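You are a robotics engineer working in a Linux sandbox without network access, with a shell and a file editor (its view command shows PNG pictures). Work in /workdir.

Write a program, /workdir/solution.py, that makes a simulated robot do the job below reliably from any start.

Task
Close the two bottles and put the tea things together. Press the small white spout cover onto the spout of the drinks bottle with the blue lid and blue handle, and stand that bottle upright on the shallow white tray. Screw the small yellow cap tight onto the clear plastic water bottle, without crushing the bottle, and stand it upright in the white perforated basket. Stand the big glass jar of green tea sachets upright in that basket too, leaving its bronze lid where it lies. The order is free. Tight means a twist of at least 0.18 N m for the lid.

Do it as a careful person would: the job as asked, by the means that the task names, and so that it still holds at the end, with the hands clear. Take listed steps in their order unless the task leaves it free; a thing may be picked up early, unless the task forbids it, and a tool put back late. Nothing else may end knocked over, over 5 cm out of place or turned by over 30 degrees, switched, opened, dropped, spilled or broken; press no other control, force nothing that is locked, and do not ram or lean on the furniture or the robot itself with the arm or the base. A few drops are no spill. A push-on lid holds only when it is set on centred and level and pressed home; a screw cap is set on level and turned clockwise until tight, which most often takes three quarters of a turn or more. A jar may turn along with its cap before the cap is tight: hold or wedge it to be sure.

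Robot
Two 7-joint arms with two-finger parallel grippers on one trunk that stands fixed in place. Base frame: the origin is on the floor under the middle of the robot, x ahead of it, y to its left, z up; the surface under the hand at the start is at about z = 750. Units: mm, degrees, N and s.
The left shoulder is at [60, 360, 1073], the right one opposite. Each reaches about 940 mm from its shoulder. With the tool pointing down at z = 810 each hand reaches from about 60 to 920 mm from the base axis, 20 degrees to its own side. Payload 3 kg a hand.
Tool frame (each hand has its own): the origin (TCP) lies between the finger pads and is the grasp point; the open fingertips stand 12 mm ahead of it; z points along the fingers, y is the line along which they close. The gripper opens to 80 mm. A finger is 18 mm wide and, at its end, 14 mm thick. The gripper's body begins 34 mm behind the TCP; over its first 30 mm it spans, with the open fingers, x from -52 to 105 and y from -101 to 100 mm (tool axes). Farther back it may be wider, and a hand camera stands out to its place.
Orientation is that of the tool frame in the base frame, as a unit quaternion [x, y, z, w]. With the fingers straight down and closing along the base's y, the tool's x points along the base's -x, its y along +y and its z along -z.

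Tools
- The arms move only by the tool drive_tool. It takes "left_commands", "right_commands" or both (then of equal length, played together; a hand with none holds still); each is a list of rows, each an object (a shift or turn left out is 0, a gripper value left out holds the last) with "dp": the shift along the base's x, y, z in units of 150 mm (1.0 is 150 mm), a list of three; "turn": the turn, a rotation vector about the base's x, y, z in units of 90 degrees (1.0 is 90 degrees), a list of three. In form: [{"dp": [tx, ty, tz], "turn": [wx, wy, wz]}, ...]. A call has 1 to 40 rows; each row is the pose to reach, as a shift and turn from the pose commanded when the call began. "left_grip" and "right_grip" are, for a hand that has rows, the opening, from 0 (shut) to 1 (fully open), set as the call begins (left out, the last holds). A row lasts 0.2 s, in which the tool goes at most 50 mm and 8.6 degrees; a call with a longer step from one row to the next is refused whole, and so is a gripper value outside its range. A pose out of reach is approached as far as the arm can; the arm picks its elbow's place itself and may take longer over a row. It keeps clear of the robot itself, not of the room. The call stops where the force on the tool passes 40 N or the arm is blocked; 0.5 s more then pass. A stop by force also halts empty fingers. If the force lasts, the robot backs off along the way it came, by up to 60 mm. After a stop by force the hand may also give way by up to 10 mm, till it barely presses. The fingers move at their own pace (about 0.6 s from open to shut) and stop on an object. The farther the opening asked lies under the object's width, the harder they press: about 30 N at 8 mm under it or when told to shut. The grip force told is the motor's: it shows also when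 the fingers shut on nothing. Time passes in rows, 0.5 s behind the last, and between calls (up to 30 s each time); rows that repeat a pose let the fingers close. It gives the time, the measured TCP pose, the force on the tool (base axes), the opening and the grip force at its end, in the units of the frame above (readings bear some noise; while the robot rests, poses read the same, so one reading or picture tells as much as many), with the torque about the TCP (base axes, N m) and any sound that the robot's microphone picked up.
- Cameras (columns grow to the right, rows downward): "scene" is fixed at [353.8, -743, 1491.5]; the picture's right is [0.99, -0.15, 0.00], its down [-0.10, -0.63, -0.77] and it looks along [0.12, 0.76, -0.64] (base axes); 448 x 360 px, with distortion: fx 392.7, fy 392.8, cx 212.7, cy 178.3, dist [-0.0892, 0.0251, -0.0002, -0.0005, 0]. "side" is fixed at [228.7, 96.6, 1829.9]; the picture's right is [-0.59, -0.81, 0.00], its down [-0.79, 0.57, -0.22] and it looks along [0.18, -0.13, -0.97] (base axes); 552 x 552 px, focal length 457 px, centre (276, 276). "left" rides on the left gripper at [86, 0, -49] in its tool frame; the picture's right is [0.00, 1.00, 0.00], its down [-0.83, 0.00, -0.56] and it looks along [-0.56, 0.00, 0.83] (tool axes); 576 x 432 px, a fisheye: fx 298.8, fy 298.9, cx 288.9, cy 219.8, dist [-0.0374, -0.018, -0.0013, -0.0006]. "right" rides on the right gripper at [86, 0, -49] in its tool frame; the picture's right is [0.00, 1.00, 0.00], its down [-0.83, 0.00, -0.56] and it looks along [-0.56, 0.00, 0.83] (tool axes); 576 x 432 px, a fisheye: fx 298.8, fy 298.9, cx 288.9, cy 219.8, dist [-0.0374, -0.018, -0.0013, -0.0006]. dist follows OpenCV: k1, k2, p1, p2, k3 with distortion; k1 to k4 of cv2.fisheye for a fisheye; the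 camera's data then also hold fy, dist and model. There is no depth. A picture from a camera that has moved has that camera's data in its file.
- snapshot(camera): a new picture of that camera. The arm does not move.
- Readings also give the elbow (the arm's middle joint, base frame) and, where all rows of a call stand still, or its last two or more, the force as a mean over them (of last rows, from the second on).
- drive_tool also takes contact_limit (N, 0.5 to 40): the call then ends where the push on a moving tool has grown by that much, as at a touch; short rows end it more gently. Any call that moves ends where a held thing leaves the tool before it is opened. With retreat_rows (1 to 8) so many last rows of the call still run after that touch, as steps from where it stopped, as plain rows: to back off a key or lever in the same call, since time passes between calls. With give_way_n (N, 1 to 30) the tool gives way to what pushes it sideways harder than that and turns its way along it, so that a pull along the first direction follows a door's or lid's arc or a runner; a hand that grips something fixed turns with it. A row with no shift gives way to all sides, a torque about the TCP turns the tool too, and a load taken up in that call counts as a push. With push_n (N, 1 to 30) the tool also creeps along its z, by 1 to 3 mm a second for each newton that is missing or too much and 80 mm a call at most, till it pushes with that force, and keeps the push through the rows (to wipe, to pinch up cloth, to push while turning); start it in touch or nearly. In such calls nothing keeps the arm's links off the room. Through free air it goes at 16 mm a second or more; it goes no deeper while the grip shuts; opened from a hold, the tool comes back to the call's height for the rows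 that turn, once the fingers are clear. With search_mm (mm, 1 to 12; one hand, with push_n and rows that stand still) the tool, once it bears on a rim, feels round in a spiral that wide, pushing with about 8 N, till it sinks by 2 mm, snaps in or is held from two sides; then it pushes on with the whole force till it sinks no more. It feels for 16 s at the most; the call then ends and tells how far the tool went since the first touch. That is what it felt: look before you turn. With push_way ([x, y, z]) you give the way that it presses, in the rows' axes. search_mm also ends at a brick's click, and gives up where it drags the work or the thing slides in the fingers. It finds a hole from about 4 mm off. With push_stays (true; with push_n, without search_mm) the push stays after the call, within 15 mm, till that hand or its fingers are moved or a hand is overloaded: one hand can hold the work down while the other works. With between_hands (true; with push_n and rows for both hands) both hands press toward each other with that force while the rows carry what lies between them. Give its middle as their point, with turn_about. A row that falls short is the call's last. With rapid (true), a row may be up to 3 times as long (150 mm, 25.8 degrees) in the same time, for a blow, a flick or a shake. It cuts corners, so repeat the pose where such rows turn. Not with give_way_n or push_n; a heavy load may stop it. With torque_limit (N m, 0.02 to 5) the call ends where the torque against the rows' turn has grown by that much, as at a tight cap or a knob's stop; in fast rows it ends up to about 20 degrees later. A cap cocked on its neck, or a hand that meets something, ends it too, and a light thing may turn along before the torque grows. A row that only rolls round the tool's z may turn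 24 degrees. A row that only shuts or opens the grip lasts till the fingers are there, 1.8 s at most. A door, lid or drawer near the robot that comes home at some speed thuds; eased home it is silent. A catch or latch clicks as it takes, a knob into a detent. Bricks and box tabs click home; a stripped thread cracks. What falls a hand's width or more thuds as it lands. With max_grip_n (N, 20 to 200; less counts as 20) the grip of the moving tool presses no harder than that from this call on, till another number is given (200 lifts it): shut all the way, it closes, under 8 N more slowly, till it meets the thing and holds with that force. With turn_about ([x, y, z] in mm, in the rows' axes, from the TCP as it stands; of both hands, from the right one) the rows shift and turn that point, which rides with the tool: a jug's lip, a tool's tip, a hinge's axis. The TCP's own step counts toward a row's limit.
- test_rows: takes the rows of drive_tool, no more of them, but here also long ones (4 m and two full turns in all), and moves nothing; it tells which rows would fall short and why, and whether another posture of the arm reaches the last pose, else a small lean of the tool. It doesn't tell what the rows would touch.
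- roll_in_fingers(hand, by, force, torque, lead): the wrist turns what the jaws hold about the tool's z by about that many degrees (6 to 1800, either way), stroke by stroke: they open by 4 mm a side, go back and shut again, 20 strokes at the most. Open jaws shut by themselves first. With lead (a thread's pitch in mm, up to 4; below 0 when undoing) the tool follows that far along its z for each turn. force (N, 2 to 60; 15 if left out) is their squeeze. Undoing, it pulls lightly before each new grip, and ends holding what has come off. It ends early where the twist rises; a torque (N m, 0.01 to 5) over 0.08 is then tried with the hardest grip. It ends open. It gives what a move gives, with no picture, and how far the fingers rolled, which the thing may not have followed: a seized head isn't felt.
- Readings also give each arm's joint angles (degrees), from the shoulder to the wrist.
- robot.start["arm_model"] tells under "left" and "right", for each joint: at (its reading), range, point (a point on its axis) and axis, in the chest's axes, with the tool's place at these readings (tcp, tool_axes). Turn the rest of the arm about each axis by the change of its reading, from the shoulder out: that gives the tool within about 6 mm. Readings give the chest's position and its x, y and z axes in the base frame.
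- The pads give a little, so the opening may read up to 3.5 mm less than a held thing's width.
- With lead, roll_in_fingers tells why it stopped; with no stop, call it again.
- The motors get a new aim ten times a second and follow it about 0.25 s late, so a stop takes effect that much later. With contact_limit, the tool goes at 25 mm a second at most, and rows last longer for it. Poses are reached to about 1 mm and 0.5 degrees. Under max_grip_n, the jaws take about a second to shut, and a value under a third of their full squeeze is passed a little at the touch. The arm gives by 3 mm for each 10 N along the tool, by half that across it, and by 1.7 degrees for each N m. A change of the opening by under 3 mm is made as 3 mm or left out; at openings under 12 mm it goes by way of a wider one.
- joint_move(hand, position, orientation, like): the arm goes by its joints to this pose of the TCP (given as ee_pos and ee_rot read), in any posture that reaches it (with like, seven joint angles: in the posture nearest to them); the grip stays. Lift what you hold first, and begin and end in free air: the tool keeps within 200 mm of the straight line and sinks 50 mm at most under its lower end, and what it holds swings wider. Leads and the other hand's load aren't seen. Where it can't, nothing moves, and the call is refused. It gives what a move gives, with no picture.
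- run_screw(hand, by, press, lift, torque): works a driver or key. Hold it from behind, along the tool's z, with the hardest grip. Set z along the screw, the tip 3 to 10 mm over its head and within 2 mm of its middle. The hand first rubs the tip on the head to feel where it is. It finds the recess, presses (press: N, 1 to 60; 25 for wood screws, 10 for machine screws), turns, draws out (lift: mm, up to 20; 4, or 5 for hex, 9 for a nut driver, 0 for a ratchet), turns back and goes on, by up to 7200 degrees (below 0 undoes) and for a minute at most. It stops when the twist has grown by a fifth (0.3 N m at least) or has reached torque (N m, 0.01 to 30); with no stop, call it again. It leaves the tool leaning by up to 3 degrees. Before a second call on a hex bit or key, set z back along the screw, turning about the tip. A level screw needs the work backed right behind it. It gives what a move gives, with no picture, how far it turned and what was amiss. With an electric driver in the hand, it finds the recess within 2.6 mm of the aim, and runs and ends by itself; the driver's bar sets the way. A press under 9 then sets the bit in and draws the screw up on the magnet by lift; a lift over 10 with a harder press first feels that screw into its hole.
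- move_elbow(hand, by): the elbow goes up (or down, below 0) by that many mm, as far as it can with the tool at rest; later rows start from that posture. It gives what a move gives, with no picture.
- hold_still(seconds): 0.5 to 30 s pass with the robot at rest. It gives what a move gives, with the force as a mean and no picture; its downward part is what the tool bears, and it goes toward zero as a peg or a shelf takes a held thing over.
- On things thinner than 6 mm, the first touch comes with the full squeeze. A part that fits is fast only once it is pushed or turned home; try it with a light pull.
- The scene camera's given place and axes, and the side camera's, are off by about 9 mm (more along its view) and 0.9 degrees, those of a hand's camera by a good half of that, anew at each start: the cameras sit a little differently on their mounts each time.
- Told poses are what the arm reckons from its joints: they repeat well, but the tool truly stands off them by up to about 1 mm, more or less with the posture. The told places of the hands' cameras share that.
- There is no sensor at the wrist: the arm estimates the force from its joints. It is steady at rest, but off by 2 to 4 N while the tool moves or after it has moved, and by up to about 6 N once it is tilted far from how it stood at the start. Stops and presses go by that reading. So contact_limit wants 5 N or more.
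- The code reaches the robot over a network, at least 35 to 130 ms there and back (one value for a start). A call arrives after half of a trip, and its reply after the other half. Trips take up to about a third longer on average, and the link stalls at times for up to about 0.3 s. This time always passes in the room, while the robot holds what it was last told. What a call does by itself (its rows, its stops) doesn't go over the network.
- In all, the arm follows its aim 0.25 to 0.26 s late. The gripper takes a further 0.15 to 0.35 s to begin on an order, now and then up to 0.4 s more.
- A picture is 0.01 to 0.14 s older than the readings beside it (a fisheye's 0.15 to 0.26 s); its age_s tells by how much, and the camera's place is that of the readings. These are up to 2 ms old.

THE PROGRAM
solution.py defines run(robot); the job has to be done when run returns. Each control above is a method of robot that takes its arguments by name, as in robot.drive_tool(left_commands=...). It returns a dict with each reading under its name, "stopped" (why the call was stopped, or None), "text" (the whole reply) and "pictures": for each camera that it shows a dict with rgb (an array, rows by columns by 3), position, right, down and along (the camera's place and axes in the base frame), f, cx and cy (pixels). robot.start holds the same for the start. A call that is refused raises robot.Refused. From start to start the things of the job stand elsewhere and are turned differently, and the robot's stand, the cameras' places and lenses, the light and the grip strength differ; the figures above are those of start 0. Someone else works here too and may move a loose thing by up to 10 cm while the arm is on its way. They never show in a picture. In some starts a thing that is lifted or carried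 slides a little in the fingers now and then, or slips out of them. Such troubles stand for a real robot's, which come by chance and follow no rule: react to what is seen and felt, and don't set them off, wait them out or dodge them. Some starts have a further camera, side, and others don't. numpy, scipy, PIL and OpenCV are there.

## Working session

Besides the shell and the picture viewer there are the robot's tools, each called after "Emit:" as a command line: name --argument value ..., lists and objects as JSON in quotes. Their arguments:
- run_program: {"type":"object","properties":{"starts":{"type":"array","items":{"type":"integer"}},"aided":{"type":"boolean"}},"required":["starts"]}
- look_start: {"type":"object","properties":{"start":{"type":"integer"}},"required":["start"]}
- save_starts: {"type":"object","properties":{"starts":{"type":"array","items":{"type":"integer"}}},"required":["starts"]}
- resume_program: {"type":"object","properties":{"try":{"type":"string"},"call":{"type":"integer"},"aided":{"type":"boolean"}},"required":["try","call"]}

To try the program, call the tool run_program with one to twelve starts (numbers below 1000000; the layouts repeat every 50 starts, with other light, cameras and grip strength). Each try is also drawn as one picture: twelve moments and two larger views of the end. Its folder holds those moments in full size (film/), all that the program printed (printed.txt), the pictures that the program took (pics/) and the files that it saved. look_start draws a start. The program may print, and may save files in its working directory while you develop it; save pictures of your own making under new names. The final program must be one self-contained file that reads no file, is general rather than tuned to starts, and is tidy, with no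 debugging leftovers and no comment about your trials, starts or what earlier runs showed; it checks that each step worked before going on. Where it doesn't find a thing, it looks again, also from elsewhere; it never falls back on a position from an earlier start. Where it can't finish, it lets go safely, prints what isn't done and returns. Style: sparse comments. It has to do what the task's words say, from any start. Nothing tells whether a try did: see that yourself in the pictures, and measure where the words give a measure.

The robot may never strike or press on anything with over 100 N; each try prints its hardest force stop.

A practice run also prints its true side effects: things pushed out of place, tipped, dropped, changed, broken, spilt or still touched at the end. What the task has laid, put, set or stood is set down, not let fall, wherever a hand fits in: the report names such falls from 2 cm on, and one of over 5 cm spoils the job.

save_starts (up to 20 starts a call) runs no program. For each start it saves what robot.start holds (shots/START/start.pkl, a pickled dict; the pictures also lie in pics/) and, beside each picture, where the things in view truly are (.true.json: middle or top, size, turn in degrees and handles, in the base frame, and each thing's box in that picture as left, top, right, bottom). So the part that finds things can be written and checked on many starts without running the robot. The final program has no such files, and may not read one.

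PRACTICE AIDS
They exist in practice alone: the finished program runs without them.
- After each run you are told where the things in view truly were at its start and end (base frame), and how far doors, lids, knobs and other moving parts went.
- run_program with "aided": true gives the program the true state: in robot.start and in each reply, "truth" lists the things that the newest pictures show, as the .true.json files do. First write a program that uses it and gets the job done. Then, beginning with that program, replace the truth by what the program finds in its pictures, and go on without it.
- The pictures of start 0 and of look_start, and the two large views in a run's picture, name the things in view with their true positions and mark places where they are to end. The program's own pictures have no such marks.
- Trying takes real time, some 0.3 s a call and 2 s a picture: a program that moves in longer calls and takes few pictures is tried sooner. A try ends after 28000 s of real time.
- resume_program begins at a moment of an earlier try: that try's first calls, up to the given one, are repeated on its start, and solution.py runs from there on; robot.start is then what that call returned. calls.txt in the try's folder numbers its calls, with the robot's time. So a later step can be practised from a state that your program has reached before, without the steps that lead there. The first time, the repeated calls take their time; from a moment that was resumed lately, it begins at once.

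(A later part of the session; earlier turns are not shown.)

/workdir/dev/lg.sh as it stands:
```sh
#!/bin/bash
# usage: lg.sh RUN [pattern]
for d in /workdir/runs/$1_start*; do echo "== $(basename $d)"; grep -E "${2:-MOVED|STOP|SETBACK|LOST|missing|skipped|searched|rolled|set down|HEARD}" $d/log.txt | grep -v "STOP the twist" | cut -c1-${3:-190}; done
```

Emit:
run_program --starts '[100,101,102,103,104,105,106,107,108,109,62,64]' --aided true

```text
start 100: the program ran to its end; ended at 531 s after 239 calls; force stops 0; side effects: none; picture: runs/029_start100/film.png
truly, at the start (base frame, mm): blue bottle lid middle [664.0, -179.0, 920.0], turned -168.0 degrees; water bottle middle [823.0, -7.0, 856.0], turned -68.0 degrees; blue drinks bottle middle [645.0, -182.0, 831.0], turned -168.0 degrees; shallow white tray middle [326.0, 175.0, 761.0], turned 6.0 degrees; white basket top [425.0, -151.0, 753.0], turned -76.0 degrees; big glass jar middle [705.0, -39.0, 850.0], turned -90.0 degrees; biscuit tub lid middle [817.0, 389.0, 1025.0], turned -90.0 degrees; biscuit tub middle [817.0, 389.0, 966.0], turned -90.0 degrees; pink pen cap middle [915.0, 328.0, 1012.0], turned -90.0 degrees; lid middle [580.0, 150.0, 756.0], turned -90.0 degrees; green bag of rice crackers middle [745.0, -520.0, 1145.0], turned -88.0 degrees; red pen middle [888.0, 365.0, 961.0], turned -86.0 degrees; red pen cap middle [898.0, 385.0, 999.0], turned -86.0 degrees; tea sachet middle [698.0, -6.0, 818.0], turned -154.0 degrees; pink phone middle [639.0, 301.0, 755.0], turned -87.0 degrees; clear pen holder middle [897.0, 359.0, 947.0], turned -98.0 degrees
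truly, at the end (base frame, mm): blue bottle lid middle [326.0, 172.0, 924.0], turned -168.0 degrees; water bottle middle [443.0, -218.0, 859.0], turned -146.0 degrees; blue drinks bottle middle [306.0, 169.0, 835.0], turned -168.0 degrees; shallow white tray middle [326.0, 175.0, 761.0], turned 6.0 degrees; white basket top [425.0, -151.0, 753.0], turned -76.0 degrees; big glass jar middle [415.0, -108.0, 853.0], turned -87.0 degrees; lid middle [443.0, -218.0, 963.0], turned 0.0 degrees; white spout cover middle [323.0, 179.0, 939.0], turned -59.0 degrees
truly, parts that move: controller power button slides from 0 (shut) to 1 (open) mm: -0 at the start, -0 to -0 on the way, -0 at the end; controller thumb stick turns from 0 (shut) to 22 (open) degrees: 0 at the start, 0 to 0 on the way, 0 at the end; controller grip button slides from 0 (shut) to 3 (open) mm: -0 at the start, -0 to -0 on the way, -0 at the end; controller menu button slides from 0 (shut) to 1 (open) mm: -0 at the start, -0 to -0 on the way, -0 at the end

start 101: the program ran to its end; ended at 560 s after 241 calls; force stops 0; side effects: none; picture: runs/029_start101/film.png
truly, at the start (base frame, mm): blue bottle lid middle [601.0, -55.0, 920.0], turned -76.0 degrees; water bottle middle [889.0, 114.0, 856.0], turned 24.0 degrees; blue drinks bottle middle [605.0, -74.0, 831.0], turned -76.0 degrees; shallow white tray middle [470.0, 287.0, 761.0], turned 2.0 degrees; white basket top [387.0, -120.0, 753.0], turned 84.0 degrees; big glass jar middle [755.0, -38.0, 850.0], turned -90.0 degrees; tall carton inner long flap middle [826.0, 391.0, 1288.0], turned to 168.3 degrees (shut 0.0, open 175.0); biscuit tub lid middle [867.0, 389.0, 1025.0], turned -90.0 degrees;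 biscuit tub middle [867.0, 389.0, 966.0], turned -90.0 degrees; white plastic basket middle [387.0, -120.0, 790.0], turned 84.0 degrees; tall carton near short flap middle [734.0, 569.0, 1276.0], turned to -0.0 degrees (shut 0.0, open 175.0); lid middle [630.0, 150.0, 756.0], turned -90.0 degrees; pink phone middle [689.0, 301.0, 755.0], turned -87.0 degrees; tea sachet middle [723.0, -43.0, 822.0], turned -79.0 degrees; pink pen cap middle [965.0, 328.0, 1012.0], turned -90.0 degrees; tea sachet middle [712.0, -27.0, 819.0], turned 79.0 degrees
truly, at the end (base frame, mm): blue bottle lid middle [473.0, 286.0, 924.0], turned -76.0 degrees; water bottle middle [394.0, -54.0, 859.0], turned 55.0 degrees; blue drinks bottle middle [477.0, 267.0, 835.0], turned -76.0 degrees; shallow white tray middle [470.0, 287.0, 761.0], turned 3.0 degrees; white basket top [387.0, -120.0, 753.0], turned 84.0 degrees; big glass jar middle [384.0, -166.0, 853.0], turned -107.0 degrees; white spout cover middle [467.0, 283.0, 939.0], turned -139.0 degrees
truly, parts that move: tall carton inner long flap turns from 0 (shut) to 175 (open) degrees: 168.3 at the start, 168.3 to 168.3 on the way, 168.3 at the end; tall carton near short flap turns from 0 (shut) to 175 (open) degrees: -0 at the start, -0 to -0 on the way, -0 at the end; controller grip button slides from 0 (shut) to 3 (open) mm: -0 at the start, -0 to -0 on the way, -0 at the end; controller thumb stick turns from 0 (shut) to 22 (open) degrees: 0 at the start, 0 to 0 on the way, 0 at the end; controller menu button slides from 0 (shut) to 1 (open) mm: -0 at the start, -0 to -0 on the way, -0 at the end; controller power button slides from 0 (shut) to 1 (open) mm: -0 at the start, -0 to -0 on the way, -0 at the end

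start 102: the program ran to its end; ended at 546 s after 232 calls; force stops 0; side effects: none; picture: runs/029_start102/film.png
truly, at the start (base frame, mm): blue bottle lid middle [659.0, -200.0, 920.0], turned -73.0 degrees; water bottle middle [840.0, -15.0, 856.0], turned 6.0 degrees; blue drinks bottle middle [664.0, -219.0, 831.0], turned -73.0 degrees; shallow white tray middle [319.0, 288.0, 761.0], turned -55.0 degrees; white basket top [388.0, -141.0, 753.0], turned 172.0 degrees; big glass jar middle [705.0, -39.0, 850.0], turned -90.0 degrees; biscuit tub lid middle [817.0, 389.0, 1025.0], turned -90.0 degrees; tall carton inner long flap middle [776.0, 391.0, 1288.0], turned to 168.3 degrees (shut 0.0, open 175.0); biscuit tub middle [817.0, 389.0, 966.0], turned -90.0 degrees; pink pen cap middle [915.0, 328.0, 1012.0], turned -90.0 degrees; red pen cap middle [898.0, 385.0, 999.0], turned -86.0 degrees; red pen middle [888.0, 365.0, 961.0], turned -86.0 degrees; tall carton near short flap middle [684.0, 568.0, 1276.0], turned to -0.0 degrees (shut 0.0, open 175.0); tall open carton middle [798.0, 552.0, 1091.0], turned -98.0 degrees; black marker middle [908.0, 363.0, 963.0], turned -85.0 degrees; clear pen holder middle [897.0, 359.0, 947.0], turned -98.0 degrees
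truly, at the end (base frame, mm): blue bottle lid middle [317.0, 287.0, 924.0], turned -74.0 degrees; water bottle middle [320.0, -132.0, 859.0], turned 5.0 degrees; blue drinks bottle middle [321.0, 267.0, 835.0], turned -74.0 degrees; shallow white tray middle [319.0, 288.0, 761.0], turned -55.0 degrees; white basket top [388.0, -141.0, 753.0], turned 172.0 degrees; big glass jar middle [431.0, -149.0, 853.0], turned -87.0 degrees; white spout cover middle [310.0, 283.0, 939.0], turned -89.0 degrees; lid middle [320.0, -132.0, 963.0], turned 13.0 degrees; tall carton near short flap middle [684.0, 568.0, 1276.0], turned to -0.0 degrees (shut 0.0, open 175.0)
truly, parts that move: tall carton inner long flap turns from 0 (shut) to 175 (open) degrees: 168.3 at the start, 168.3 to 168.3 on the way, 168.3 at the end; tall carton near short flap turns from 0 (shut) to 175 (open) degrees: -0 at the start, -0 to -0 on the way, -0 at the end; controller menu button slides from 0 (shut) to 1 (open) mm: -0 at the start, -0 to -0 on the way, -0 at the end; controller power button slides from 0 (shut) to 1 (open) mm: -0 at the start, -0 to -0 on the way, -0 at the end; controller thumb stick turns from 0 (shut) to 22 (open) degrees: 0 at the start, 0 to 0 on the way, 0 at the end; controller grip button slides from 0 (shut) to 3 (open) mm: -0 at the start, -0 to -0 on the way, -0 at the end

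start 103: the program ran to its end; ended at 554 s after 242 calls; force stops 0; side effects: none; picture: runs/029_start103/film.png
truly, at the start (base frame, mm): blue bottle lid middle [727.0, -169.0, 920.0], turned -116.0 degrees; water bottle middle [772.0, 224.0, 856.0], turned 104.0 degrees; blue drinks bottle middle [717.0, -186.0, 831.0], turned -116.0 degrees; shallow white tray middle [400.0, 336.0, 761.0], turned 128.0 degrees; white basket top [488.0, -119.0, 753.0], turned 5.0 degrees; big glass jar middle [755.0, 11.0, 850.0], turned -90.0 degrees; green bag of rice crackers middle [795.0, -470.0, 1145.0], turned -88.0 degrees; tall carton inner long flap middle [826.0, 441.0, 1288.0], turned to 168.3 degrees (shut 0.0, open 175.0); controller thumb stick middle [688.0, -330.0, 802.0], turned to 0.0 degrees (shut 0.0, open 22.0); lid middle [630.0, 200.0, 756.0], turned -90.0 degrees; biscuit tub lid middle [867.0, 439.0, 1025.0], turned -90.0 degrees; white spout cover middle [590.0, 90.0, 765.0], turned -90.0 degrees; big parcel middle [799.0, -545.0, 1015.0], turned -93.0 degrees; game controller middle [639.0, -324.0, 773.0], turned -88.0 degrees; controller grip button middle [629.0, -318.0, 770.0], slid to -0.0 (shut 0.0, open 3.0); tea sachet middle [723.0, 7.0, 822.0], turned -79.0 degrees
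truly, at the end (base frame, mm): blue bottle lid middle [401.0, 336.0, 924.0], turned -116.0 degrees; water bottle middle [418.0, -125.0, 859.0], turned 103.0 degrees; blue drinks bottle middle [391.0, 319.0, 835.0], turned -116.0 degrees; shallow white tray middle [400.0, 336.0, 761.0], turned 128.0 degrees; white basket top [488.0, -119.0, 753.0], turned 5.0 degrees; big glass jar middle [530.0, -115.0, 853.0], turned -91.0 degrees; white spout cover middle [394.0, 338.0, 939.0], turned -105.0 degrees
truly, parts that move: tall carton inner long flap turns from 0 (shut) to 175 (open) degrees: 168.3 at the start, 168.3 to 168.3 on the way, 168.3 at the end; controller thumb stick turns from 0 (shut) to 22 (open) degrees: 0 at the start, 0 to 0 on the way, 0 at the end; controller grip button slides from 0 (shut) to 3 (open) mm: -0 at the start, -0 to -0 on the way, -0 at the end; controller menu button slides from 0 (shut) to 1 (open) mm: -0 at the start, -0 to -0 on the way, -0 at the end; controller power button slides from 0 (shut) to 1 (open) mm: -0 at the start, -0 to -0 on the way, -0 at the end; tall carton near short flap turns from 0 (shut) to 175 (open) degrees: -0 at the start, -0 to -0 on the way, -0 at the end; phone side key slides from 0 (shut) to 1 (open) mm: -0 at the start, -0 to -0 on the way, -0 at the end

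start 104: the program ran to its end; ended at 547 s after 236 calls; force stops 0; side effects: none; picture: runs/029_start104/film.png
truly, at the start (base frame, mm): blue bottle lid middle [744.0, -274.0, 920.0], turned -171.0 degrees; water bottle middle [903.0, 141.0, 856.0], turned -146.0 degrees; blue drinks bottle middle [724.0, -276.0, 831.0], turned -171.0 degrees; shallow white tray middle [532.0, 232.0, 761.0], turned -98.0 degrees; white basket top [488.0, -166.0, 753.0], turned -83.0 degrees; big glass jar middle [805.0, -88.0, 850.0], turned -90.0 degrees; lid middle [680.0, 100.0, 756.0], turned -90.0 degrees; white spout cover middle [640.0, -10.0, 765.0], turned -90.0 degrees; white plastic basket middle [488.0, -166.0, 790.0], turned -83.0 degrees; tall carton inner long flap middle [876.0, 341.0, 1288.0], turned to 168.3 degrees (shut 0.0, open 175.0); biscuit tub lid middle [917.0, 339.0, 1025.0], turned -90.0 degrees; pink phone middle [739.0, 251.0, 755.0], turned -87.0 degrees; tea sachet middle [762.0, -77.0, 819.0], turned 79.0 degrees; tea sachet middle [773.0, -93.0, 822.0], turned -79.0 degrees; tea sachet middle [798.0, -56.0, 818.0], turned -154.0 degrees; biscuit tub middle [917.0, 339.0, 966.0], turned -90.0 degrees
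truly, at the end (base frame, mm): blue bottle lid middle [535.0, 232.0, 924.0], turned -172.0 degrees; water bottle middle [497.0, -233.0, 859.0], turned -155.0 degrees; blue drinks bottle middle [515.0, 230.0, 835.0], turned -172.0 degrees; shallow white tray middle [532.0, 232.0, 761.0], turned -98.0 degrees; white basket top [488.0, -166.0, 753.0], turned -83.0 degrees; big glass jar middle [482.0, -122.0, 853.0], turned -91.0 degrees; lid middle [497.0, -233.0, 963.0], turned -61.0 degrees
truly, parts that move: tall carton inner long flap turns from 0 (shut) to 175 (open) degrees: 168.3 at the start, 168.3 to 168.3 on the way, 168.3 at the end; controller thumb stick turns from 0 (shut) to 22 (open) degrees: 0 at the start, 0 to 0 on the way, 0 at the end; controller grip button slides from 0 (shut) to 3 (open) mm: -0 at the start, -0 to -0 on the way, -0 at the end; tall carton near short flap turns from 0 (shut) to 175 (open) degrees: -0 at the start, -0 to -0 on the way, -0 at the end; controller menu button slides from 0 (shut) to 1 (open) mm: -0 at the start, -0 to -0 on the way, -0 at the end; controller power button slides from 0 (shut) to 1 (open) mm: -0 at the start, -0 to -0 on the way, -0 at the end

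start 105: the program ran to its end; ended at 561 s after 233 calls; force stops 0; side effects: none; picture: runs/029_start105/film.png
truly, at the start (base frame, mm): blue bottle lid middle [621.0, -210.0, 920.0], turned 146.0 degrees; water bottle middle [777.0, 292.0, 856.0], turned -155.0 degrees; blue drinks bottle middle [605.0, -198.0, 831.0], turned 146.0 degrees; shallow white tray middle [330.0, 293.0, 761.0], turned -90.0 degrees; white basket top [310.0, -152.0, 753.0], turned -107.0 degrees; big glass jar middle [655.0, 11.0, 850.0], turned -90.0 degrees; tall carton inner long flap middle [726.0, 441.0, 1288.0], turned to 168.3 degrees (shut 0.0, open 175.0); biscuit tub lid middle [767.0, 439.0, 1025.0], turned -90.0 degrees; green bag of rice crackers middle [695.0, -470.0, 1145.0], turned -88.0 degrees; biscuit tub middle [767.0, 439.0, 966.0], turned -90.0 degrees; pink pen cap middle [865.0, 378.0, 1012.0], turned -90.0 degrees; red pen cap middle [848.0, 435.0, 999.0], turned -86.0 degrees; red pen middle [838.0, 415.0, 961.0], turned -86.0 degrees; black marker cap middle [872.0, 430.0, 1003.0], turned -85.0 degrees; black marker middle [858.0, 413.0, 963.0], turned -85.0 degrees; clear pen holder middle [847.0, 409.0, 947.0], turned -98.0 degrees
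truly, at the end (base frame, mm): blue bottle lid middle [328.0, 292.0, 924.0], turned 146.0 degrees; water bottle middle [290.0, -221.0, 859.0], turned -156.0 degrees; blue drinks bottle middle [313.0, 304.0, 835.0], turned 146.0 degrees; shallow white tray middle [330.0, 293.0, 761.0], turned -90.0 degrees; white basket top [310.0, -152.0, 753.0], turned -107.0 degrees; big glass jar middle [323.0, -111.0, 853.0], turned -92.0 degrees; white spout cover middle [331.0, 299.0, 939.0], turned -89.0 degrees; lid middle [290.0, -221.0, 963.0], turned 179.0 degrees; tall carton near short flap middle [634.0, 618.0, 1276.0], turned to -0.0 degrees (shut 0.0, open 175.0); green bag of rice crackers middle [695.0, -470.0, 1145.0], turned -88.0 degrees
truly, parts that move: tall carton inner long flap turns from 0 (shut) to 175 (open) degrees: 168.3 at the start, 168.3 to 168.3 on the way, 168.3 at the end; controller thumb stick turns from 0 (shut) to 22 (open) degrees: 0 at the start, 0 to 0 on the way, 0 at the end; controller power button slides from 0 (shut) to 1 (open) mm: -0 at the start, -0 to -0 on the way, -0 at the end; controller grip button slides from 0 (shut) to 3 (open) mm: -0 at the start, -0 to -0 on the way, -0 at the end; tall carton near short flap turns from 0 (shut) to 175 (open) degrees: -0 at the start, -0 to -0 on the way, -0 at the end; controller menu button slides from 0 (shut) to 1 (open) mm: -0 at the start, -0 to -0 on the way, -0 at the end

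start 106: the program ran to its end; ended at 636 s after 279 calls; force stops 0; side effects: none; picture: runs/029_start106/film.png
truly, at the start (base frame, mm): blue bottle lid middle [672.0, -280.0, 920.0], turned 21.0 degrees; water bottle middle [750.0, 45.0, 856.0], turned 161.0 degrees; blue drinks bottle middle [691.0, -274.0, 831.0], turned 21.0 degrees; shallow white tray middle [570.0, 253.0, 761.0], turned -94.0 degrees; white basket top [466.0, -420.0, 753.0], turned -79.0 degrees; big glass jar middle [805.0, -88.0, 850.0], turned -90.0 degrees; tall carton inner long flap middle [876.0, 341.0, 1288.0], turned to 168.3 degrees (shut 0.0, open 175.0); biscuit tub lid middle [917.0, 339.0, 1025.0], turned -90.0 degrees; white plastic basket middle [466.0, -420.0, 790.0], turned -79.0 degrees; green bag of rice crackers middle [846.0, -570.0, 1145.0], turned -88.0 degrees; controller grip button middle [679.0, -418.0, 770.0], slid to -0.0 (shut 0.0, open 3.0); controller thumb stick middle [738.0, -430.0, 802.0], turned to 0.0 degrees (shut 0.0, open 22.0); biscuit tub middle [917.0, 339.0, 966.0], turned -90.0 degrees; game controller middle [689.0, -424.0, 773.0], turned -88.0 degrees; pink pen cap middle [1015.0, 278.0, 1012.0], turned -90.0 degrees; red pen cap middle [998.0, 335.0, 999.0], turned -86.0 degrees
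truly, at the end (base frame, mm): blue bottle lid middle [572.0, 256.0, 924.0], turned 22.0 degrees; water bottle middle [481.0, -486.0, 859.0], turned 161.0 degrees; blue drinks bottle middle [590.0, 262.0, 835.0], turned 22.0 degrees; shallow white tray middle [570.0, 253.0, 761.0], turned -94.0 degrees; white basket top [466.0, -420.0, 753.0], turned -79.0 degrees; big glass jar middle [459.0, -375.0, 853.0], turned -54.0 degrees; lid middle [481.0, -486.0, 963.0], turned 14.0 degrees; tea sachet middle [415.0, -388.0, 822.0], turned 106.0 degrees; tea sachet middle [424.0, -375.0, 822.0], turned -74.0 degrees; tea sachet middle [452.0, -370.0, 821.0], turned 98.0 degrees; tea sachet middle [441.0, -355.0, 821.0], turned -109.0 degrees; tea sachet middle [470.0, -389.0, 814.0], turned 41.0 degrees; tea sachet middle [471.0, -375.0, 815.0], turned 41.0 degrees; tea sachet middle [472.0, -362.0, 816.0], turned 41.0 degrees; white plastic basket middle [466.0, -420.0, 790.0], turned -79.0 degrees
truly, parts that move: tall carton inner long flap turns from 0 (shut) to 175 (open) degrees: 168.3 at the start, 168.3 to 168.3 on the way, 168.3 at the end; controller grip button slides from 0 (shut) to 3 (open) mm: -0 at the start, -0 to -0 on the way, -0 at the end; controller thumb stick turns from 0 (shut) to 22 (open) degrees: 0 at the start, 0 to 0 on the way, 0 at the end; controller menu button slides from 0 (shut) to 1 (open) mm: -0 at the start, -0 to -0 on the way, -0 at the end; controller power button slides from 0 (shut) to 1 (open) mm: -0 at the start, -0 to -0 on the way, -0 at the end
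setback (stand the jar in the basket): the jar didn't arrive: stopped in row 20 (right hand): the held thing left the tool; the commanded pose is now the measured one

start 107: the program ran to its end; ended at 625 s after 269 calls; force stops 0; side effects: none; picture: runs/029_start107/film.png
truly, at the start (base frame, mm): blue bottle lid middle [651.0, -180.0, 920.0], turned 9.0 degrees; water bottle middle [864.0, 82.0, 856.0], turned 99.0 degrees; blue drinks bottle middle [671.0, -178.0, 831.0], turned 9.0 degrees; shallow white tray middle [378.0, 292.0, 761.0], turned 65.0 degrees; white basket top [388.0, -394.0, 753.0], turned -85.0 degrees; big glass jar middle [755.0, -39.0, 850.0], turned -90.0 degrees; white spout cover middle [590.0, 40.0, 765.0], turned -90.0 degrees; lid middle [630.0, 150.0, 756.0], turned -90.0 degrees; tea sachet middle [712.0, -27.0, 819.0], turned 79.0 degrees; tea sachet middle [723.0, -43.0, 822.0], turned -79.0 degrees; tea sachet middle [748.0, -6.0, 818.0], turned -154.0 degrees; green bag of rice crackers middle [795.0, -520.0, 1145.0], turned -88.0 degrees; tea sachet middle [751.0, -44.0, 821.0], turned 79.0 degrees; white plastic basket middle [388.0, -394.0, 790.0], turned -85.0 degrees; pink phone middle [689.0, 301.0, 755.0], turned -87.0 degrees; tea sachet middle [775.0, -35.0, 817.0], turned 34.0 degrees
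truly, at the end (base frame, mm): blue bottle lid middle [382.0, 287.0, 924.0], turned 9.0 degrees; water bottle middle [395.0, -465.0, 859.0], turned 97.0 degrees; blue drinks bottle middle [401.0, 289.0, 835.0], turned 9.0 degrees; shallow white tray middle [378.0, 292.0, 761.0], turned 65.0 degrees; white basket top [388.0, -394.0, 753.0], turned -85.0 degrees; big glass jar middle [385.0, -352.0, 853.0], turned -86.0 degrees; lid middle [395.0, -465.0, 963.0], turned -45.0 degrees; white spout cover middle [385.0, 280.0, 939.0], turned -120.0 degrees; tea sachet middle [398.0, -380.0, 821.0], turned 33.0 degrees; tea sachet middle [355.0, -344.0, 823.0], turned -78.0 degrees; tea sachet middle [341.0, -344.0, 822.0], turned 82.0 degrees; tea sachet middle [386.0, -347.0, 823.0], turned 81.0 degrees; tea sachet middle [408.0, -359.0, 821.0], turned 28.0 degrees; tea sachet middle [403.0, -347.0, 819.0], turned 39.0 degrees; tea sachet middle [377.0, -319.0, 821.0], turned -150.0 degrees; white plastic basket middle [388.0, -394.0, 790.0], turned -85.0 degrees
truly, parts that move: controller thumb stick turns from 0 (shut) to 22 (open) degrees: 0 at the start, 0 to 0 on the way, 0 at the end; controller grip button slides from 0 (shut) to 3 (open) mm: -0 at the start, -0 to -0 on the way, -0 at the end; controller menu button slides from 0 (shut) to 1 (open) mm: -0 at the start, -0 to -0 on the way, -0 at the end; controller power button slides from 0 (shut) to 1 (open) mm: -0 at the start, -0 to -0 on the way, -0 at the end

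start 108: the program ran to its end; ended at 544 s after 227 calls; force stops 0; side effects: none; picture: runs/029_start108/film.png
truly, at the start (base frame, mm): blue bottle lid middle [758.0, -171.0, 920.0], turned -10.0 degrees; water bottle middle [795.0, 169.0, 856.0], turned -138.0 degrees; blue drinks bottle middle [778.0, -176.0, 831.0], turned -10.0 degrees; shallow white tray middle [462.0, 331.0, 761.0], turned -30.0 degrees; white basket top [544.0, -173.0, 753.0], turned -175.0 degrees; big glass jar middle [805.0, -38.0, 850.0], turned -90.0 degrees; green bag of rice crackers middle [846.0, -520.0, 1145.0], turned -88.0 degrees; white plastic basket middle [544.0, -173.0, 790.0], turned -175.0 degrees; tall carton inner long flap middle [876.0, 391.0, 1288.0], turned to 168.3 degrees (shut 0.0, open 175.0); controller thumb stick middle [738.0, -380.0, 802.0], turned to 0.0 degrees (shut 0.0, open 22.0)
truly, at the end (base frame, mm): blue bottle lid middle [462.0, 332.0, 924.0], turned -11.0 degrees; water bottle middle [474.0, -182.0, 859.0], turned -144.0 degrees; blue drinks bottle middle [481.0, 328.0, 835.0], turned -11.0 degrees; shallow white tray middle [462.0, 331.0, 761.0], turned -30.0 degrees; white basket top [544.0, -173.0, 753.0], turned -175.0 degrees; big glass jar middle [586.0, -169.0, 853.0], turned -88.0 degrees; white spout cover middle [462.0, 325.0, 939.0], turned -60.0 degrees; lid middle [474.0, -182.0, 963.0], turned -101.0 degrees
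truly, parts that move: tall carton inner long flap turns from 0 (shut) to 175 (open) degrees: 168.3 at the start, 168.3 to 168.3 on the way, 168.3 at the end; controller thumb stick turns from 0 (shut) to 22 (open) degrees: 0 at the start, 0 to 0 on the way, 0 at the end; controller grip button slides from 0 (shut) to 3 (open) mm: -0 at the start, -0 to -0 on the way, -0 at the end; controller menu button slides from 0 (shut) to 1 (open) mm: -0 at the start, -0 to -0 on the way, -0 at the end; controller power button slides from 0 (shut) to 1 (open) mm: -0 at the start, -0 to -0 on the way, -0 at the end; tall carton near short flap turns from 0 (shut) to 175 (open) degrees: -0 at the start, -0 to -0 on the way, -0 at the end

start 109: the program ran to its end; ended at 744 s after 314 calls; force stops 0; side effects: none; picture: runs/029_start109/film.png
truly, at the start (base frame, mm): blue bottle lid middle [781.0, -305.0, 920.0], turned 134.0 degrees; water bottle middle [925.0, 87.0, 856.0], turned -98.0 degrees; blue drinks bottle middle [768.0, -290.0, 831.0], turned 134.0 degrees; shallow white tray middle [506.0, 52.0, 761.0], turned -100.0 degrees; white basket top [560.0, -250.0, 753.0], turned -90.0 degrees; big glass jar middle [805.0, -88.0, 850.0], turned -90.0 degrees; biscuit tub lid middle [917.0, 339.0, 1025.0], turned -90.0 degrees; biscuit tub middle [917.0, 339.0, 966.0], turned -90.0 degrees; lid middle [680.0, 100.0, 756.0], turned -90.0 degrees; pink phone middle [739.0, 251.0, 755.0], turned -87.0 degrees; green bag of rice crackers middle [846.0, -570.0, 1145.0], turned -88.0 degrees; white spout cover middle [640.0, -10.0, 765.0], turned -90.0 degrees; red pen middle [988.0, 316.0, 961.0], turned -86.0 degrees; tall open carton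 middle [898.0, 503.0, 1091.0], turned -98.0 degrees; pink pen cap middle [1015.0, 278.0, 1012.0], turned -90.0 degrees; red pen cap middle [998.0, 335.0, 999.0], turned -86.0 degrees
truly, at the end (base frame, mm): blue bottle lid middle [506.0, 51.0, 924.0], turned 133.0 degrees; water bottle middle [558.0, -320.0, 859.0], turned -95.0 degrees; blue drinks bottle middle [493.0, 66.0, 835.0], turned 133.0 degrees; shallow white tray middle [506.0, 52.0, 761.0], turned -100.0 degrees; white basket top [560.0, -250.0, 753.0], turned -90.0 degrees; big glass jar middle [561.0, -207.0, 853.0], turned -91.0 degrees; lid middle [558.0, -320.0, 963.0], turned -170.0 degrees
truly, parts that move: controller thumb stick turns from 0 (shut) to 22 (open) degrees: 0 at the start, 0 to 0 on the way, 0 at the end; controller menu button slides from 0 (shut) to 1 (open) mm: -0 at the start, -0 to -0 on the way, -0 at the end; controller grip button slides from 0 (shut) to 3 (open) mm: -0 at the start, -0 to -0 on the way, -0 at the end; controller power button slides from 0 (shut) to 1 (open) mm: -0 at the start, -0 to -0 on the way, -0 at the end; phone side key slides from 0 (shut) to 1 (open) mm: -0 at the start, -0 to -0 on the way, -0 at the end
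setback (press the cover onto the spout): the cover didn't arrive: stopped in row 8 (left hand): the held thing left the tool; the commanded pose is now the measured one
setback (press the cover onto the spout): the left arm was stopped on its way: stopped in row 7 (left hand): the held thing left the tool; the commanded pose is now the measured one

start 62: the program ran to its end; ended at 1059 s after 443 calls; force stops 0; side effects: none; picture: runs/029_start62/film.png
truly, at the start (base frame, mm): blue bottle lid middle [757.0, -194.0, 920.0], turned 124.0 degrees; water bottle middle [931.0, 290.0, 856.0], turned -98.0 degrees; blue drinks bottle middle [747.0, -177.0, 831.0], turned 124.0 degrees; shallow white tray middle [533.0, 404.0, 761.0], turned -41.0 degrees; white basket top [439.0, -221.0, 753.0], turned -79.0 degrees; big glass jar middle [805.0, 11.0, 850.0], turned -90.0 degrees; white plastic basket middle [439.0, -221.0, 790.0], turned -79.0 degrees; controller thumb stick middle [738.0, -330.0, 802.0], turned to 0.0 degrees (shut 0.0, open 22.0); controller grip button middle [679.0, -318.0, 770.0], slid to -0.0 (shut 0.0, open 3.0); game controller middle [689.0, -324.0, 773.0], turned -88.0 degrees; big parcel middle [849.0, -545.0, 1015.0], turned -93.0 degrees; tea sachet middle [773.0, 7.0, 822.0], turned -79.0 degrees; tall carton inner long flap middle [876.0, 441.0, 1288.0], turned to 168.3 degrees (shut 0.0, open 175.0); lid middle [680.0, 200.0, 756.0], turned -90.0 degrees; tea sachet middle [762.0, 23.0, 819.0], turned 79.0 degrees; big white box middle [741.0, -535.0, 827.0], turned -92.0 degrees
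truly, at the end (base frame, mm): blue bottle lid middle [535.0, 403.0, 924.0], turned 124.0 degrees; water bottle middle [451.0, -289.0, 859.0], turned -66.0 degrees; blue drinks bottle middle [524.0, 420.0, 835.0], turned 124.0 degrees; shallow white tray middle [533.0, 404.0, 761.0], turned -41.0 degrees; white basket top [439.0, -221.0, 753.0], turned -79.0 degrees; big glass jar middle [432.0, -179.0, 853.0], turned -90.0 degrees; lid middle [451.0, -289.0, 963.0], turned -156.0 degrees; white spout cover middle [539.0, 408.0, 939.0], turned -165.0 degrees
truly, parts that move: controller thumb stick turns from 0 (shut) to 22 (open) degrees: 0 at the start, 0 to 0 on the way, 0 at the end; controller grip button slides from 0 (shut) to 3 (open) mm: -0 at the start, -0 to -0 on the way, -0 at the end; tall carton inner long flap turns from 0 (shut) to 175 (open) degrees: 168.3 at the start, 168.3 to 168.3 on the way, 168.3 at the end; controller menu button slides from 0 (shut) to 1 (open) mm: -0 at the start, -0 to -0 on the way, -0 at the end; controller power button slides from 0 (shut) to 1 (open) mm: -0 at the start, -0 to -0 on the way, -0 at the end; tall carton near short flap turns from 0 (shut) to 175 (open) degrees: -0 at the start, -0 to -0 on the way, -0 at the end
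setback (screw the cap tight onto the water bottle): the left arm was stopped on its way: stopped in row 14 (left hand): the held thing left the tool; the commanded pose is now the measured one
setback (screw the cap tight onto the water bottle): the cap has moved or turned over
setback (stand up the fallen cap): the cap has moved or turned over
setback (stand up the fallen cap): the cap has moved or turned over
setback (stand up the fallen cap): the cap has moved or turned over

start 64: the program ran to its end; ended at 842 s after 370 calls; force stops 0; side effects: none; picture: runs/029_start64/film.png
truly, at the start (base frame, mm): blue bottle lid middle [788.0, -215.0, 920.0], turned -62.0 degrees; water bottle middle [907.0, 158.0, 856.0], turned 22.0 degrees; blue drinks bottle middle [796.0, -234.0, 831.0], turned -62.0 degrees; shallow white tray middle [549.0, 251.0, 761.0], turned -89.0 degrees; white basket top [481.0, -339.0, 753.0], turned -93.0 degrees; big glass jar middle [855.0, -38.0, 850.0], turned -90.0 degrees; green bag of rice crackers middle [896.0, -520.0, 1145.0], turned -88.0 degrees; lid middle [730.0, 150.0, 756.0], turned -90.0 degrees; white spout cover middle [690.0, 40.0, 765.0], turned -90.0 degrees; tea sachet middle [812.0, -27.0, 819.0], turned 79.0 degrees; tea sachet middle [848.0, -6.0, 818.0], turned -154.0 degrees; tea sachet middle [823.0, -43.0, 822.0], turned -79.0 degrees; tall carton inner long flap middle [926.0, 391.0, 1288.0], turned to 168.3 degrees (shut 0.0, open 175.0); biscuit tub lid middle [967.0, 389.0, 1025.0], turned -90.0 degrees; tea sachet middle [851.0, -44.0, 821.0], turned 79.0 degrees; tea sachet middle [875.0, -35.0, 817.0], turned 34.0 degrees
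truly, at the end (base frame, mm): blue bottle lid middle [549.0, 249.0, 924.0], turned -67.0 degrees; water bottle middle [479.0, -410.0, 859.0], turned 12.0 degrees; blue drinks bottle middle [555.0, 230.0, 835.0], turned -67.0 degrees; shallow white tray middle [549.0, 251.0, 761.0], turned -89.0 degrees; white basket top [481.0, -339.0, 753.0], turned -93.0 degrees; big glass jar middle [487.0, -296.0, 853.0], turned -49.0 degrees; lid middle [479.0, -410.0, 963.0], turned 172.0 degrees; tea sachet middle [447.0, -317.0, 822.0], turned 121.0 degrees; tea sachet middle [455.0, -307.0, 822.0], turned -47.0 degrees
truly, parts that move: tall carton inner long flap turns from 0 (shut) to 175 (open) degrees: 168.3 at the start, 168.3 to 168.3 on the way, 168.3 at the end; controller thumb stick turns from 0 (shut) to 22 (open) degrees: 0 at the start, 0 to 0 on the way, 0 at the end; controller grip button slides from 0 (shut) to 3 (open) mm: -0 at the start, -0 to -0 on the way, -0 at the end; controller menu button slides from 0 (shut) to 1 (open) mm: -0 at the start, -0 to -0 on the way, -0 at the end; controller power button slides from 0 (shut) to 1 (open) mm: -0 at the start, -0 to -0 on the way, -0 at the end
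setback (screw the cap tight onto the water bottle): the water didn't arrive: stopped in row 5 (left hand): the held thing left the tool; the commanded pose is now the measured one
setback (screw the cap tight onto the water bottle): the cap didn't get tight
setback (stand the drinks bottle on the tray): the blue didn't arrive: stopped in row 9 (right hand): the held thing left the tool; the commanded pose is now the measured one
```

```bash
cd /workdir; grep -E "STEP|SETBACK|MOVED|LOST|transfer|TILT|same/|hollow" runs/029_start62/log.txt | cut -c1-150 | head -50; echo; grep -E "STEP|SETBACK|MOVED|STOP|LOST|twist|rolled|seat|searched|slide|T (cap|water)|hold" runs/029_start64/log.txt | cut -c1-200 | head -60
```

```text
[30|58] STEP screw the cap tight onto the water bottle
[30|58] transfer water left [-150.  -40.    0.] [-120.  -40.    0.] [933.1 289.8] [473. 245.]
[43|118]    hollow 0.11
[45|119]    hollow 0.17
[49|128] MOVED lid [681.0, 200.0, 816.0] -> [550.0, 215.0, 762.0] yaw -90.0 -41.0 tilt 169 L [627.3, 211.4, 1080.4] R [259.9, -530.0, 1149.9]
[49|128] SETBACK the left arm was stopped on its way: stopped in row 14 (left hand): the held thing left the tool; the commanded pose is now the measu
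[51|135] MOVED lid [550.0, 215.0, 762.0] -> [538.0, 215.0, 756.0] yaw -41.0 -37.0 tilt 180 L [629.7, 180.2, 1129.6] R [259.9, -529.9, 1150.0]
[66|165] STEP screw the cap tight onto the water bottle
[66|165] transfer water left [-30.   0.   0.] [-30.   0.   0.] [474.7 245.6] [448.  45.]
[79|206]    hollow 0.35
[79|206]   see cap [539.8 213.7]  TILT 180 yaw 0 score 1.81 [ 1.8 -1.3] 
[79|206] SETBACK the cap has moved or turned over grasp = self.take(hand, name, way)
[102|263]   see cap [537.5 215.1]  TILT 180 yaw 0 score 2.57 [2.6] [-0.5  0.1] 
[102|263] STEP stand up the fallen cap
[102|263] transfer cap left [-45. -46.   0.] [-45.  30.   0.] [537.5 215.1] [660. 170.]
[104|278]    hollow 0.34
[104|278]   see cap [538.1 214.1]  TILT 180 yaw 0 score 1.87 [ 0.1 -0.9] 
[106|279]    hollow 0.32
[106|279]   see cap [537.5 213.6]  TILT 180 yaw 0 score 1.79 [-0.5 -1.4] 
[110|290] MOVED lid [537.0, 214.0, 757.0] -> [666.0, 164.0, 783.0] yaw -37.0 -14.0 tilt 104 L [659.3, 170.4, 785.9] R [259.1, -529.7, 1149.8]
[112|294] MOVED lid [666.0, 163.0, 767.0] -> [664.0, 170.0, 766.0] yaw -14.0 44.0 tilt 90 L [659.9, 169.5, 769.7] R [259.0, -529.9, 1149.8]
[133|333]    same/reverse 0.5 0.44
[133|333]   see cap [664.  170.2]  TILT 90 yaw -45 score 2.39 [2.4] [-0.   0.2] 
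[133|333] STEP stand up the fallen cap
[133|333] transfer cap left [-45. -15.   0.] [-45.  30.   0.] [664.  170.2] [735. 145.]
[135|343]    hollow 0.01
[135|343]    same/reverse 0.44 0.52
[135|343]   see cap [664.9 168.9]  TILT 90 yaw 134 score 2.08 [ 0.9 -1.1] 
[135|343] SETBACK the cap has moved or turned over grasp = self.take(hand, name, way)
[158|398]    same/reverse 0.43 0.49
[158|398]   see cap [664.2 170.2]  TILT 90 yaw 315 score 2.37 [2.4] [0.2 0.2] 
[158|398] STEP stand the jar in the basket
[158|398] transfer jar left [-60.  10.  -1.] [-60.  10.  -1.] [807.   10.6] [ 431.3 -177.2]
[189|470]    same/reverse 0.5 0.44
[189|470]   see cap [663.8 170.1]  TILT 90 yaw 316 score 2.39 [2.4] [-0.2  0.1] 
[189|470] STEP stand the drinks bottle on the tray
[189|470] transfer blue left [-45.  30.   0.] [-45.  30.   0.] [ 758.6 -193.6] [533.4 404.7]
[227|568]    same/reverse 0.5 0.44
[227|568]   see cap [663.9 170.7]  TILT 90 yaw 314 score 2.39 [2.4] [-0.1  0.7] 
[227|568] STEP press the cover onto the spout
[229|575]    hollow -0.01
[231|576]    hollow -0.01
[275|654]    same/reverse 0.49 0.45
[275|654]   see cap [664.  170.2]  TILT 90 yaw 316 score 2.38 [2.4] [-0.   0.2] 
[275|654] STEP stand up the fallen cap
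[275|654] transfer cap left [-45. -30.   0.] [-45.  15.   0.] [664.  170.2] [660. 145.]
[277|663]    hollow 0.0
[277|663]    same/reverse 0.48 0.5
[277|663]   see cap [664.1 168.9]  TILT 90 yaw 314 score 1.93 [ 0.1 -1.1] 
[279|664]    hollow 0.01

[30|59] STEP screw the cap tight onto the water bottle
[36|87] STOP stopped in row 5 (left hand): the held thing left the tool; the commanded pose is now the measured one
[36|87] LOST left [871.8 154.7 975.9 -30.4  30.3] F [0.1, 0.8, -0.2] M [0.18, 0.14, -0.1] gap 0.0 gf 33.3 q [ 10  46   5  73  10  32 -25] stopped in row 5 (left hand): the held thing left the tool; th
[37|87]     T water [907.0, 156.0, 857.0] yaw 20.0 tilt 0 [750.0, 963.0]
[39|90] SETBACK the water didn't arrive: stopped in row 5 (left hand): the held thing left the tool; the commanded pose is now the measured one ~~~~~~~~~~^^^^^^^^^^^^^^^^^^^
[62|136] STEP screw the cap tight onto the water bottle
[90|200] hold right [624.5  -9.9 882.2  79.9  80.1] F [2.3, -0.6, 0.9] M [-0.12, 0.2, 0.17] gap 62.3 gf 20.3 q [  51   42  -35  116  124   83 -144] 
[92|202]   slide cap [ 0.4  0.4 -0.1] 0.52 true [ 0.7  0.8 -0.2] 0
[94|203]   slide cap [ 0.   0.  -0.9] 0.49 true [0.5 0.3 0. ] 0
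[97|207] seat cap 0.4 [ 0.  0. -0.]
[99|236] STOP the twist at the wrist rose to the torque asked for
[99|236] rolled 242.0 the twist at the wrist rose to the torque asked for 
[99|236]     T cap [625.0, -7.0, 960.0] yaw -176.0 tilt 0 [954.0, 967.0]
[99|236]     T water [625.0, -7.0, 857.0] yaw 20.0 tilt 0 [750.0, 963.0]
[101|240] twist 0.03 0.23 [ 624.4   -6.6  968.3 -169.1   -0.6] 30.7
[102|241] twist 0.18 0.34 [ 624.5   -6.8  968.2 -171.9   -0.6] 30.7
[103|243] twist 0.2 0.37 [ 624.6   -6.9  968.2 -174.8   -0.7] 30.4
[104|244] twist 0.14 0.4 [ 624.7   -6.8  968.2 -178.1   -0.7] 30.4
[105|246] twist 0.21 0.45 [ 624.6   -6.9  968.2 -181.1   -0.7] 30.4
[106|248] twist 0.22 0.42 [ 624.6   -7.   968.2 -183.9   -0.7] 30.4
[107|249] twist 0.11 0.36 [ 624.5   -7.3  968.2 -187.2   -0.7] 30.4
[108|251] twist 0.07 0.07 [ 624.1   -7.3  968.3 -190.3   -0.7] 30.4
[112|258] SETBACK the cap didn't get tight ~~~~~~~~~~~~^^^^^^
[137|321] STEP stand the jar in the basket
[169|400] STEP stand the drinks bottle on the tray
[176|416] MOVED blue bottle lid [788.0, -216.0, 920.0] -> [753.0, -200.0, 923.0] yaw -62.0 -60.0 tilt 8 L [260.6, 530.0, 1150.4] R [695.6, -173.8, 959.6]
[176|416] STOP stopped in row 9 (right hand): the held thing left the tool; the commanded pose is now the measured one
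[176|416] LOST right [ 695.6 -173.8  959.6   30.3    0.4] F [0.5, -0.1, 0.1] M [0.18, -0.11, -0.01] gap 0.0 gf 33.4 q [  7  26  10 100  -6  54 -10] stopped in row 9 (right hand): the held thing left t
[177|416] MOVED blue bottle lid [753.0, -200.0, 923.0] -> [744.0, -201.0, 923.0] yaw -60.0 -60.0 tilt 5 L [260.6, 530.0, 1150.4] R [695.6, -173.8, 959.6]
[178|418] MOVED blue bottle lid [744.0, -201.0, 923.0] -> [733.0, -186.0, 920.0] yaw -60.0 -67.0 tilt 0 L [260.6, 530.0, 1150.4] R [695.7, -174.0, 959.6]
[179|419] SETBACK the blue didn't arrive: stopped in row 9 (right hand): the held thing left the tool; the commanded pose is now the measured one ~~~~~~~~~~^^^^^^^^^^^^^^^^^^^
[199|464] STEP stand the drinks bottle on the tray
[228|531] STEP press the cover onto the spout
[248|579]   slide cover [-0.5  0.3  1.1] 0.5 true [-0.9  0.8  0.6] 0
[250|580]   slide cover [0.  0.  0.9] 0.45 true [-0.2 -0.2  1.3] 0
[255|588] seat cover -1.0 [0. 0. 0.]
[291|657] STEP screw the cap tight onto the water bottle
[298|674] hold right [625.8 -12.2 882.3 120.   79.5] F [2.3, -0.1, -1.1] M [-0.08, -0.06, 0.12] gap 61.4 gf 20.0 q [  21   53  -10   83   78   98 -139] 
[305|695] STOP the twist at the wrist rose to the torque asked for
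[305|695] rolled 2.0 the twist at the wrist rose to the torque asked for heard: snap
[305|695]     T cap [625.0, -10.0, 960.0] yaw 172.0 tilt 0 [954.0, 967.0]
[305|695]     T water [624.0, -10.0, 857.0] yaw 12.0 tilt 0 [750.0, 963.0]
[307|698] twist 0.61 0.54 [ 624.8   -8.9  962.9 -113.3   -0.2] 30.4
[312|706]     T cap [625.0, -10.0, 960.0] yaw 172.0 tilt 0 [953.0, 966.0]
[312|706]     T water [625.0, -10.0, 856.0] yaw 12.0 tilt 0 [750.0, 963.0]
[335|766] STEP stand the water bottle in the basket
```

```bash
cd /workdir; for s in 106 107 109; do echo == $s; grep -E "STEP|SETBACK|MOVED|LOST|transfer|TILT|set down" runs/029_start$s/log.txt | cut -c1-170; done; dev/lg.sh 029 "rolled|twist " 130 | cut -c1-110 | grep -v "^==" | awk '{printf "%s ", ($2=="rolled"? "\nrolled " $3 : $3)}'
```

```text
== 106
[30|60] STEP screw the cap tight onto the water bottle
[30|60] transfer water left [-30.   0.   0.] [-30.   0.   0.] [750.5  45.3] [500.5  20. ]
[37|96] set down water True [ 0.1 -0.6  0.6 -0.3  0. ] 25.6
[92|226] STEP stand the jar in the basket
[92|226] transfer jar right [-15.   0.  -1.] [30.  0. -1.] [803.8 -88.5] [ 457.8 -375.9]
[98|243] MOVED big glass jar [804.0, -89.0, 850.0] -> [598.0, -213.0, 854.0] yaw -89.0 -54.0 tilt 5 L [259.8, 530.0, 1149.5] R [597.6, -197.9, 1018.6]
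[98|243] LOST right [ 597.6 -197.9 1018.6    5.     0.1] F [-1.5, -0.2, 0.5] M [-0.13, -0.09, -0.15] gap 0.0 gf 19.6 q [-28   8  45 120  -6  55  16] stopped in row 20 (ri
[99|243] MOVED blue bottle lid [670.0, -282.0, 921.0] -> [679.0, -283.0, 922.0] yaw 21.0 22.0 tilt 3 L [259.8, 530.0, 1149.5] R [597.6, -197.9, 1018.6]
[99|243] MOVED big glass jar [598.0, -213.0, 854.0] -> [605.0, -213.0, 851.0] yaw -54.0 -54.0 tilt 1 L [259.8, 530.0, 1149.5] R [597.6, -197.9, 1018.6]
[101|246] SETBACK the jar didn't arrive: stopped in row 20 (right hand): the held thing left the tool; the commanded pose is now the measured one ~~~~~~~~~~^^^^^^^^^^^^^^
[124|297] STEP stand the jar in the basket
[124|297] transfer jar right [0. 0. 1.] [0. 0. 1.] [ 605.2 -216.4] [ 458.  -376.8]
[130|315] MOVED blue bottle lid [681.0, -285.0, 922.0] -> [668.0, -276.0, 920.0] yaw 22.0 22.0 tilt 0 L [259.6, 529.3, 1150.3] R [458.4, -338.6, 1065.8]
[133|320] set down jar True [0.4 0.8 1.9 0.  0.1] 3.7
[155|362] STEP stand the water bottle in the basket
[155|362] transfer water right [30.  0.  0.] [30.  0.  0.] [500.3  20.4] [ 480.1 -487.7]
[165|392] set down water True [-0.3 -0.1  0.3 -0.1  0.2] 31.0
[187|438]   see water [ 878.  -215.8] closed TILT 90 yaw 91 score 0.51 [ 0.3 -0.1 -0.  -0.  -0.1 -0.1  0.3  0.5  0.5  0.4] [397.  270.2] 
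[197|471] STEP stand the drinks bottle on the tray
[197|471] transfer blue right [30. 10.  0.] [30. 10.  0.] [ 668.5 -277.4] [570.3 253.5]
[209|497] set down blue True [ 0.4  0.2 -0.1  0.2  0. ] 11.0
[231|544] STEP press the cover onto the spout
== 107
[30|58] STEP screw the cap tight onto the water bottle
[30|58] transfer water left [-30.  20.   0.] [-30.  20.   0.] [865.2  83.6] [473.   42.5]
[37|96] set down water True [ 0.6 -0.5  0.1  0.4 -0.1] 26.1
[95|248] STEP stand the jar in the basket
[95|248] transfer jar left [15.  0.  1.] [15.  0.  1.] [754.8 -38.4] [ 384.5 -351.9]
[105|279] set down jar True [ 0.5  0.2  1.6 -0.1  0.3] 3.5
[127|323] STEP stand the water bottle in the basket
[127|323] transfer water right [45.  0.  0.] [45.  0.  0.] [472.5  43.4] [ 394.5 -464.9]
[137|354] set down water True [ 0.5 -0.3 -0.3  0.2  0.1] 31.0
[159|400] STEP stand the drinks bottle on the tray
[159|400] transfer blue right [30.  0.  0.] [30.  0.  0.] [ 651.1 -180.9] [376.1 292.6]
[169|427] set down blue True [ 0.6  0.4  0.3 -0.1  0.1] 10.8
[188|465] STEP stand the drinks bottle on the tray
[188|465] transfer blue right [30.  0.  0.] [30.  0.  0.] [370.6 295.5] [381.4 288.1]
[197|490] set down blue True [ 0.1 -0.4 -0.1 -0.1 -0.2] 10.9
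[219|540] STEP press the cover onto the spout
== 109
[30|60] STEP screw the cap tight onto the water bottle
[30|60] transfer water left [-30.  50.   0.] [-30.  50.   0.] [926.7  87.8] [575.5 267.5]
[37|98] set down water True [ 0.6 -0.2  0.7  0.  -0.2] 25.6
[94|252] STEP stand the jar in the basket
[94|252] transfer jar right [60.  0.  1.] [60.  0.  1.] [805.1 -90. ] [ 561.  -206.2]
[103|277] set down jar True [ 0.1 -0.4  1.2  0.  -0.1] 4.2
[128|330] STEP stand the water bottle in the basket
[128|330] transfer water right [45. 10.  0.] [45. 10.  0.] [574.9 265.7] [ 560.7 -320.2]
[138|363] set down water True [-0.6  0.   0.1  0.5 -0. ] 30.9
[157|403] STEP stand the drinks bottle on the tray
[157|403] transfer blue right [30.  0.  0.] [30.  0.  0.] [ 783.7 -304.1] [506.6  51.8]
[167|430] set down blue True [-0.   0.4 -0.6 -0.2 -0.3] 10.9
[191|490] STEP press the cover onto the spout
[191|490] transfer cover left [-60. -10.   0.] [-60. -10.   0.] [640.9  -9.7] [712.5  42.5]
[198|508] LOST left [700.   41.  794.1 -60.2  -9.9] F [0.7, 0.5, 0.6] M [-0.2, 0.19, 0.15] gap 0.0 gf 25.0 q [ 14  57  19  73 -24  63 -20] stopped in row 8 (left hand): t
[200|510] MOVED white spout cover [672.0, 27.0, 765.0] -> [657.0, 20.0, 765.0] yaw -88.0 -87.0 tilt 0 L [700.1, 41.4, 794.2] R [260.0, -530.2, 1148.9]
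[201|511] SETBACK the cover didn't arrive: stopped in row 8 (left hand): the held thing left the tool; the commanded pose is now the measured one ~~~~~~~~~~^^^^^^^^^^^^^^
[224|564] STEP press the cover onto the spout
[224|564] transfer cover left [-45. -10.   0.] [-45. -10.   0.] [657.8  20.2] [712.5  42.5]
[232|585] set down cover True [ 0.6 -0.3  0.  -0.2  0.1] 22.8
[244|609] SETBACK the left arm was stopped on its way: stopped in row 7 (left hand): the held thing left the tool; the commanded pose is now the measured one ~~~~~~~~~^^^
[264|650] STEP press the cover onto the spout

rolled 222.0 0.25 0.2 0.12 0.36 
rolled 222.0 0.44 
rolled 222.0 0.46 
rolled 259.0 0.22 0.21 0.28 0.29 0.38 
rolled 265.0 0.36 
rolled 222.0 0.32 
rolled 232.0 0.53 
rolled 264.0 0.3 0.34 
rolled 263.0 0.49 
rolled 244.0 0.71 
rolled 222.0 0.53 
rolled 242.0 0.03 0.18 0.2 0.14 0.21 0.22 0.11 0.07 
rolled 2.0 0.61 
```

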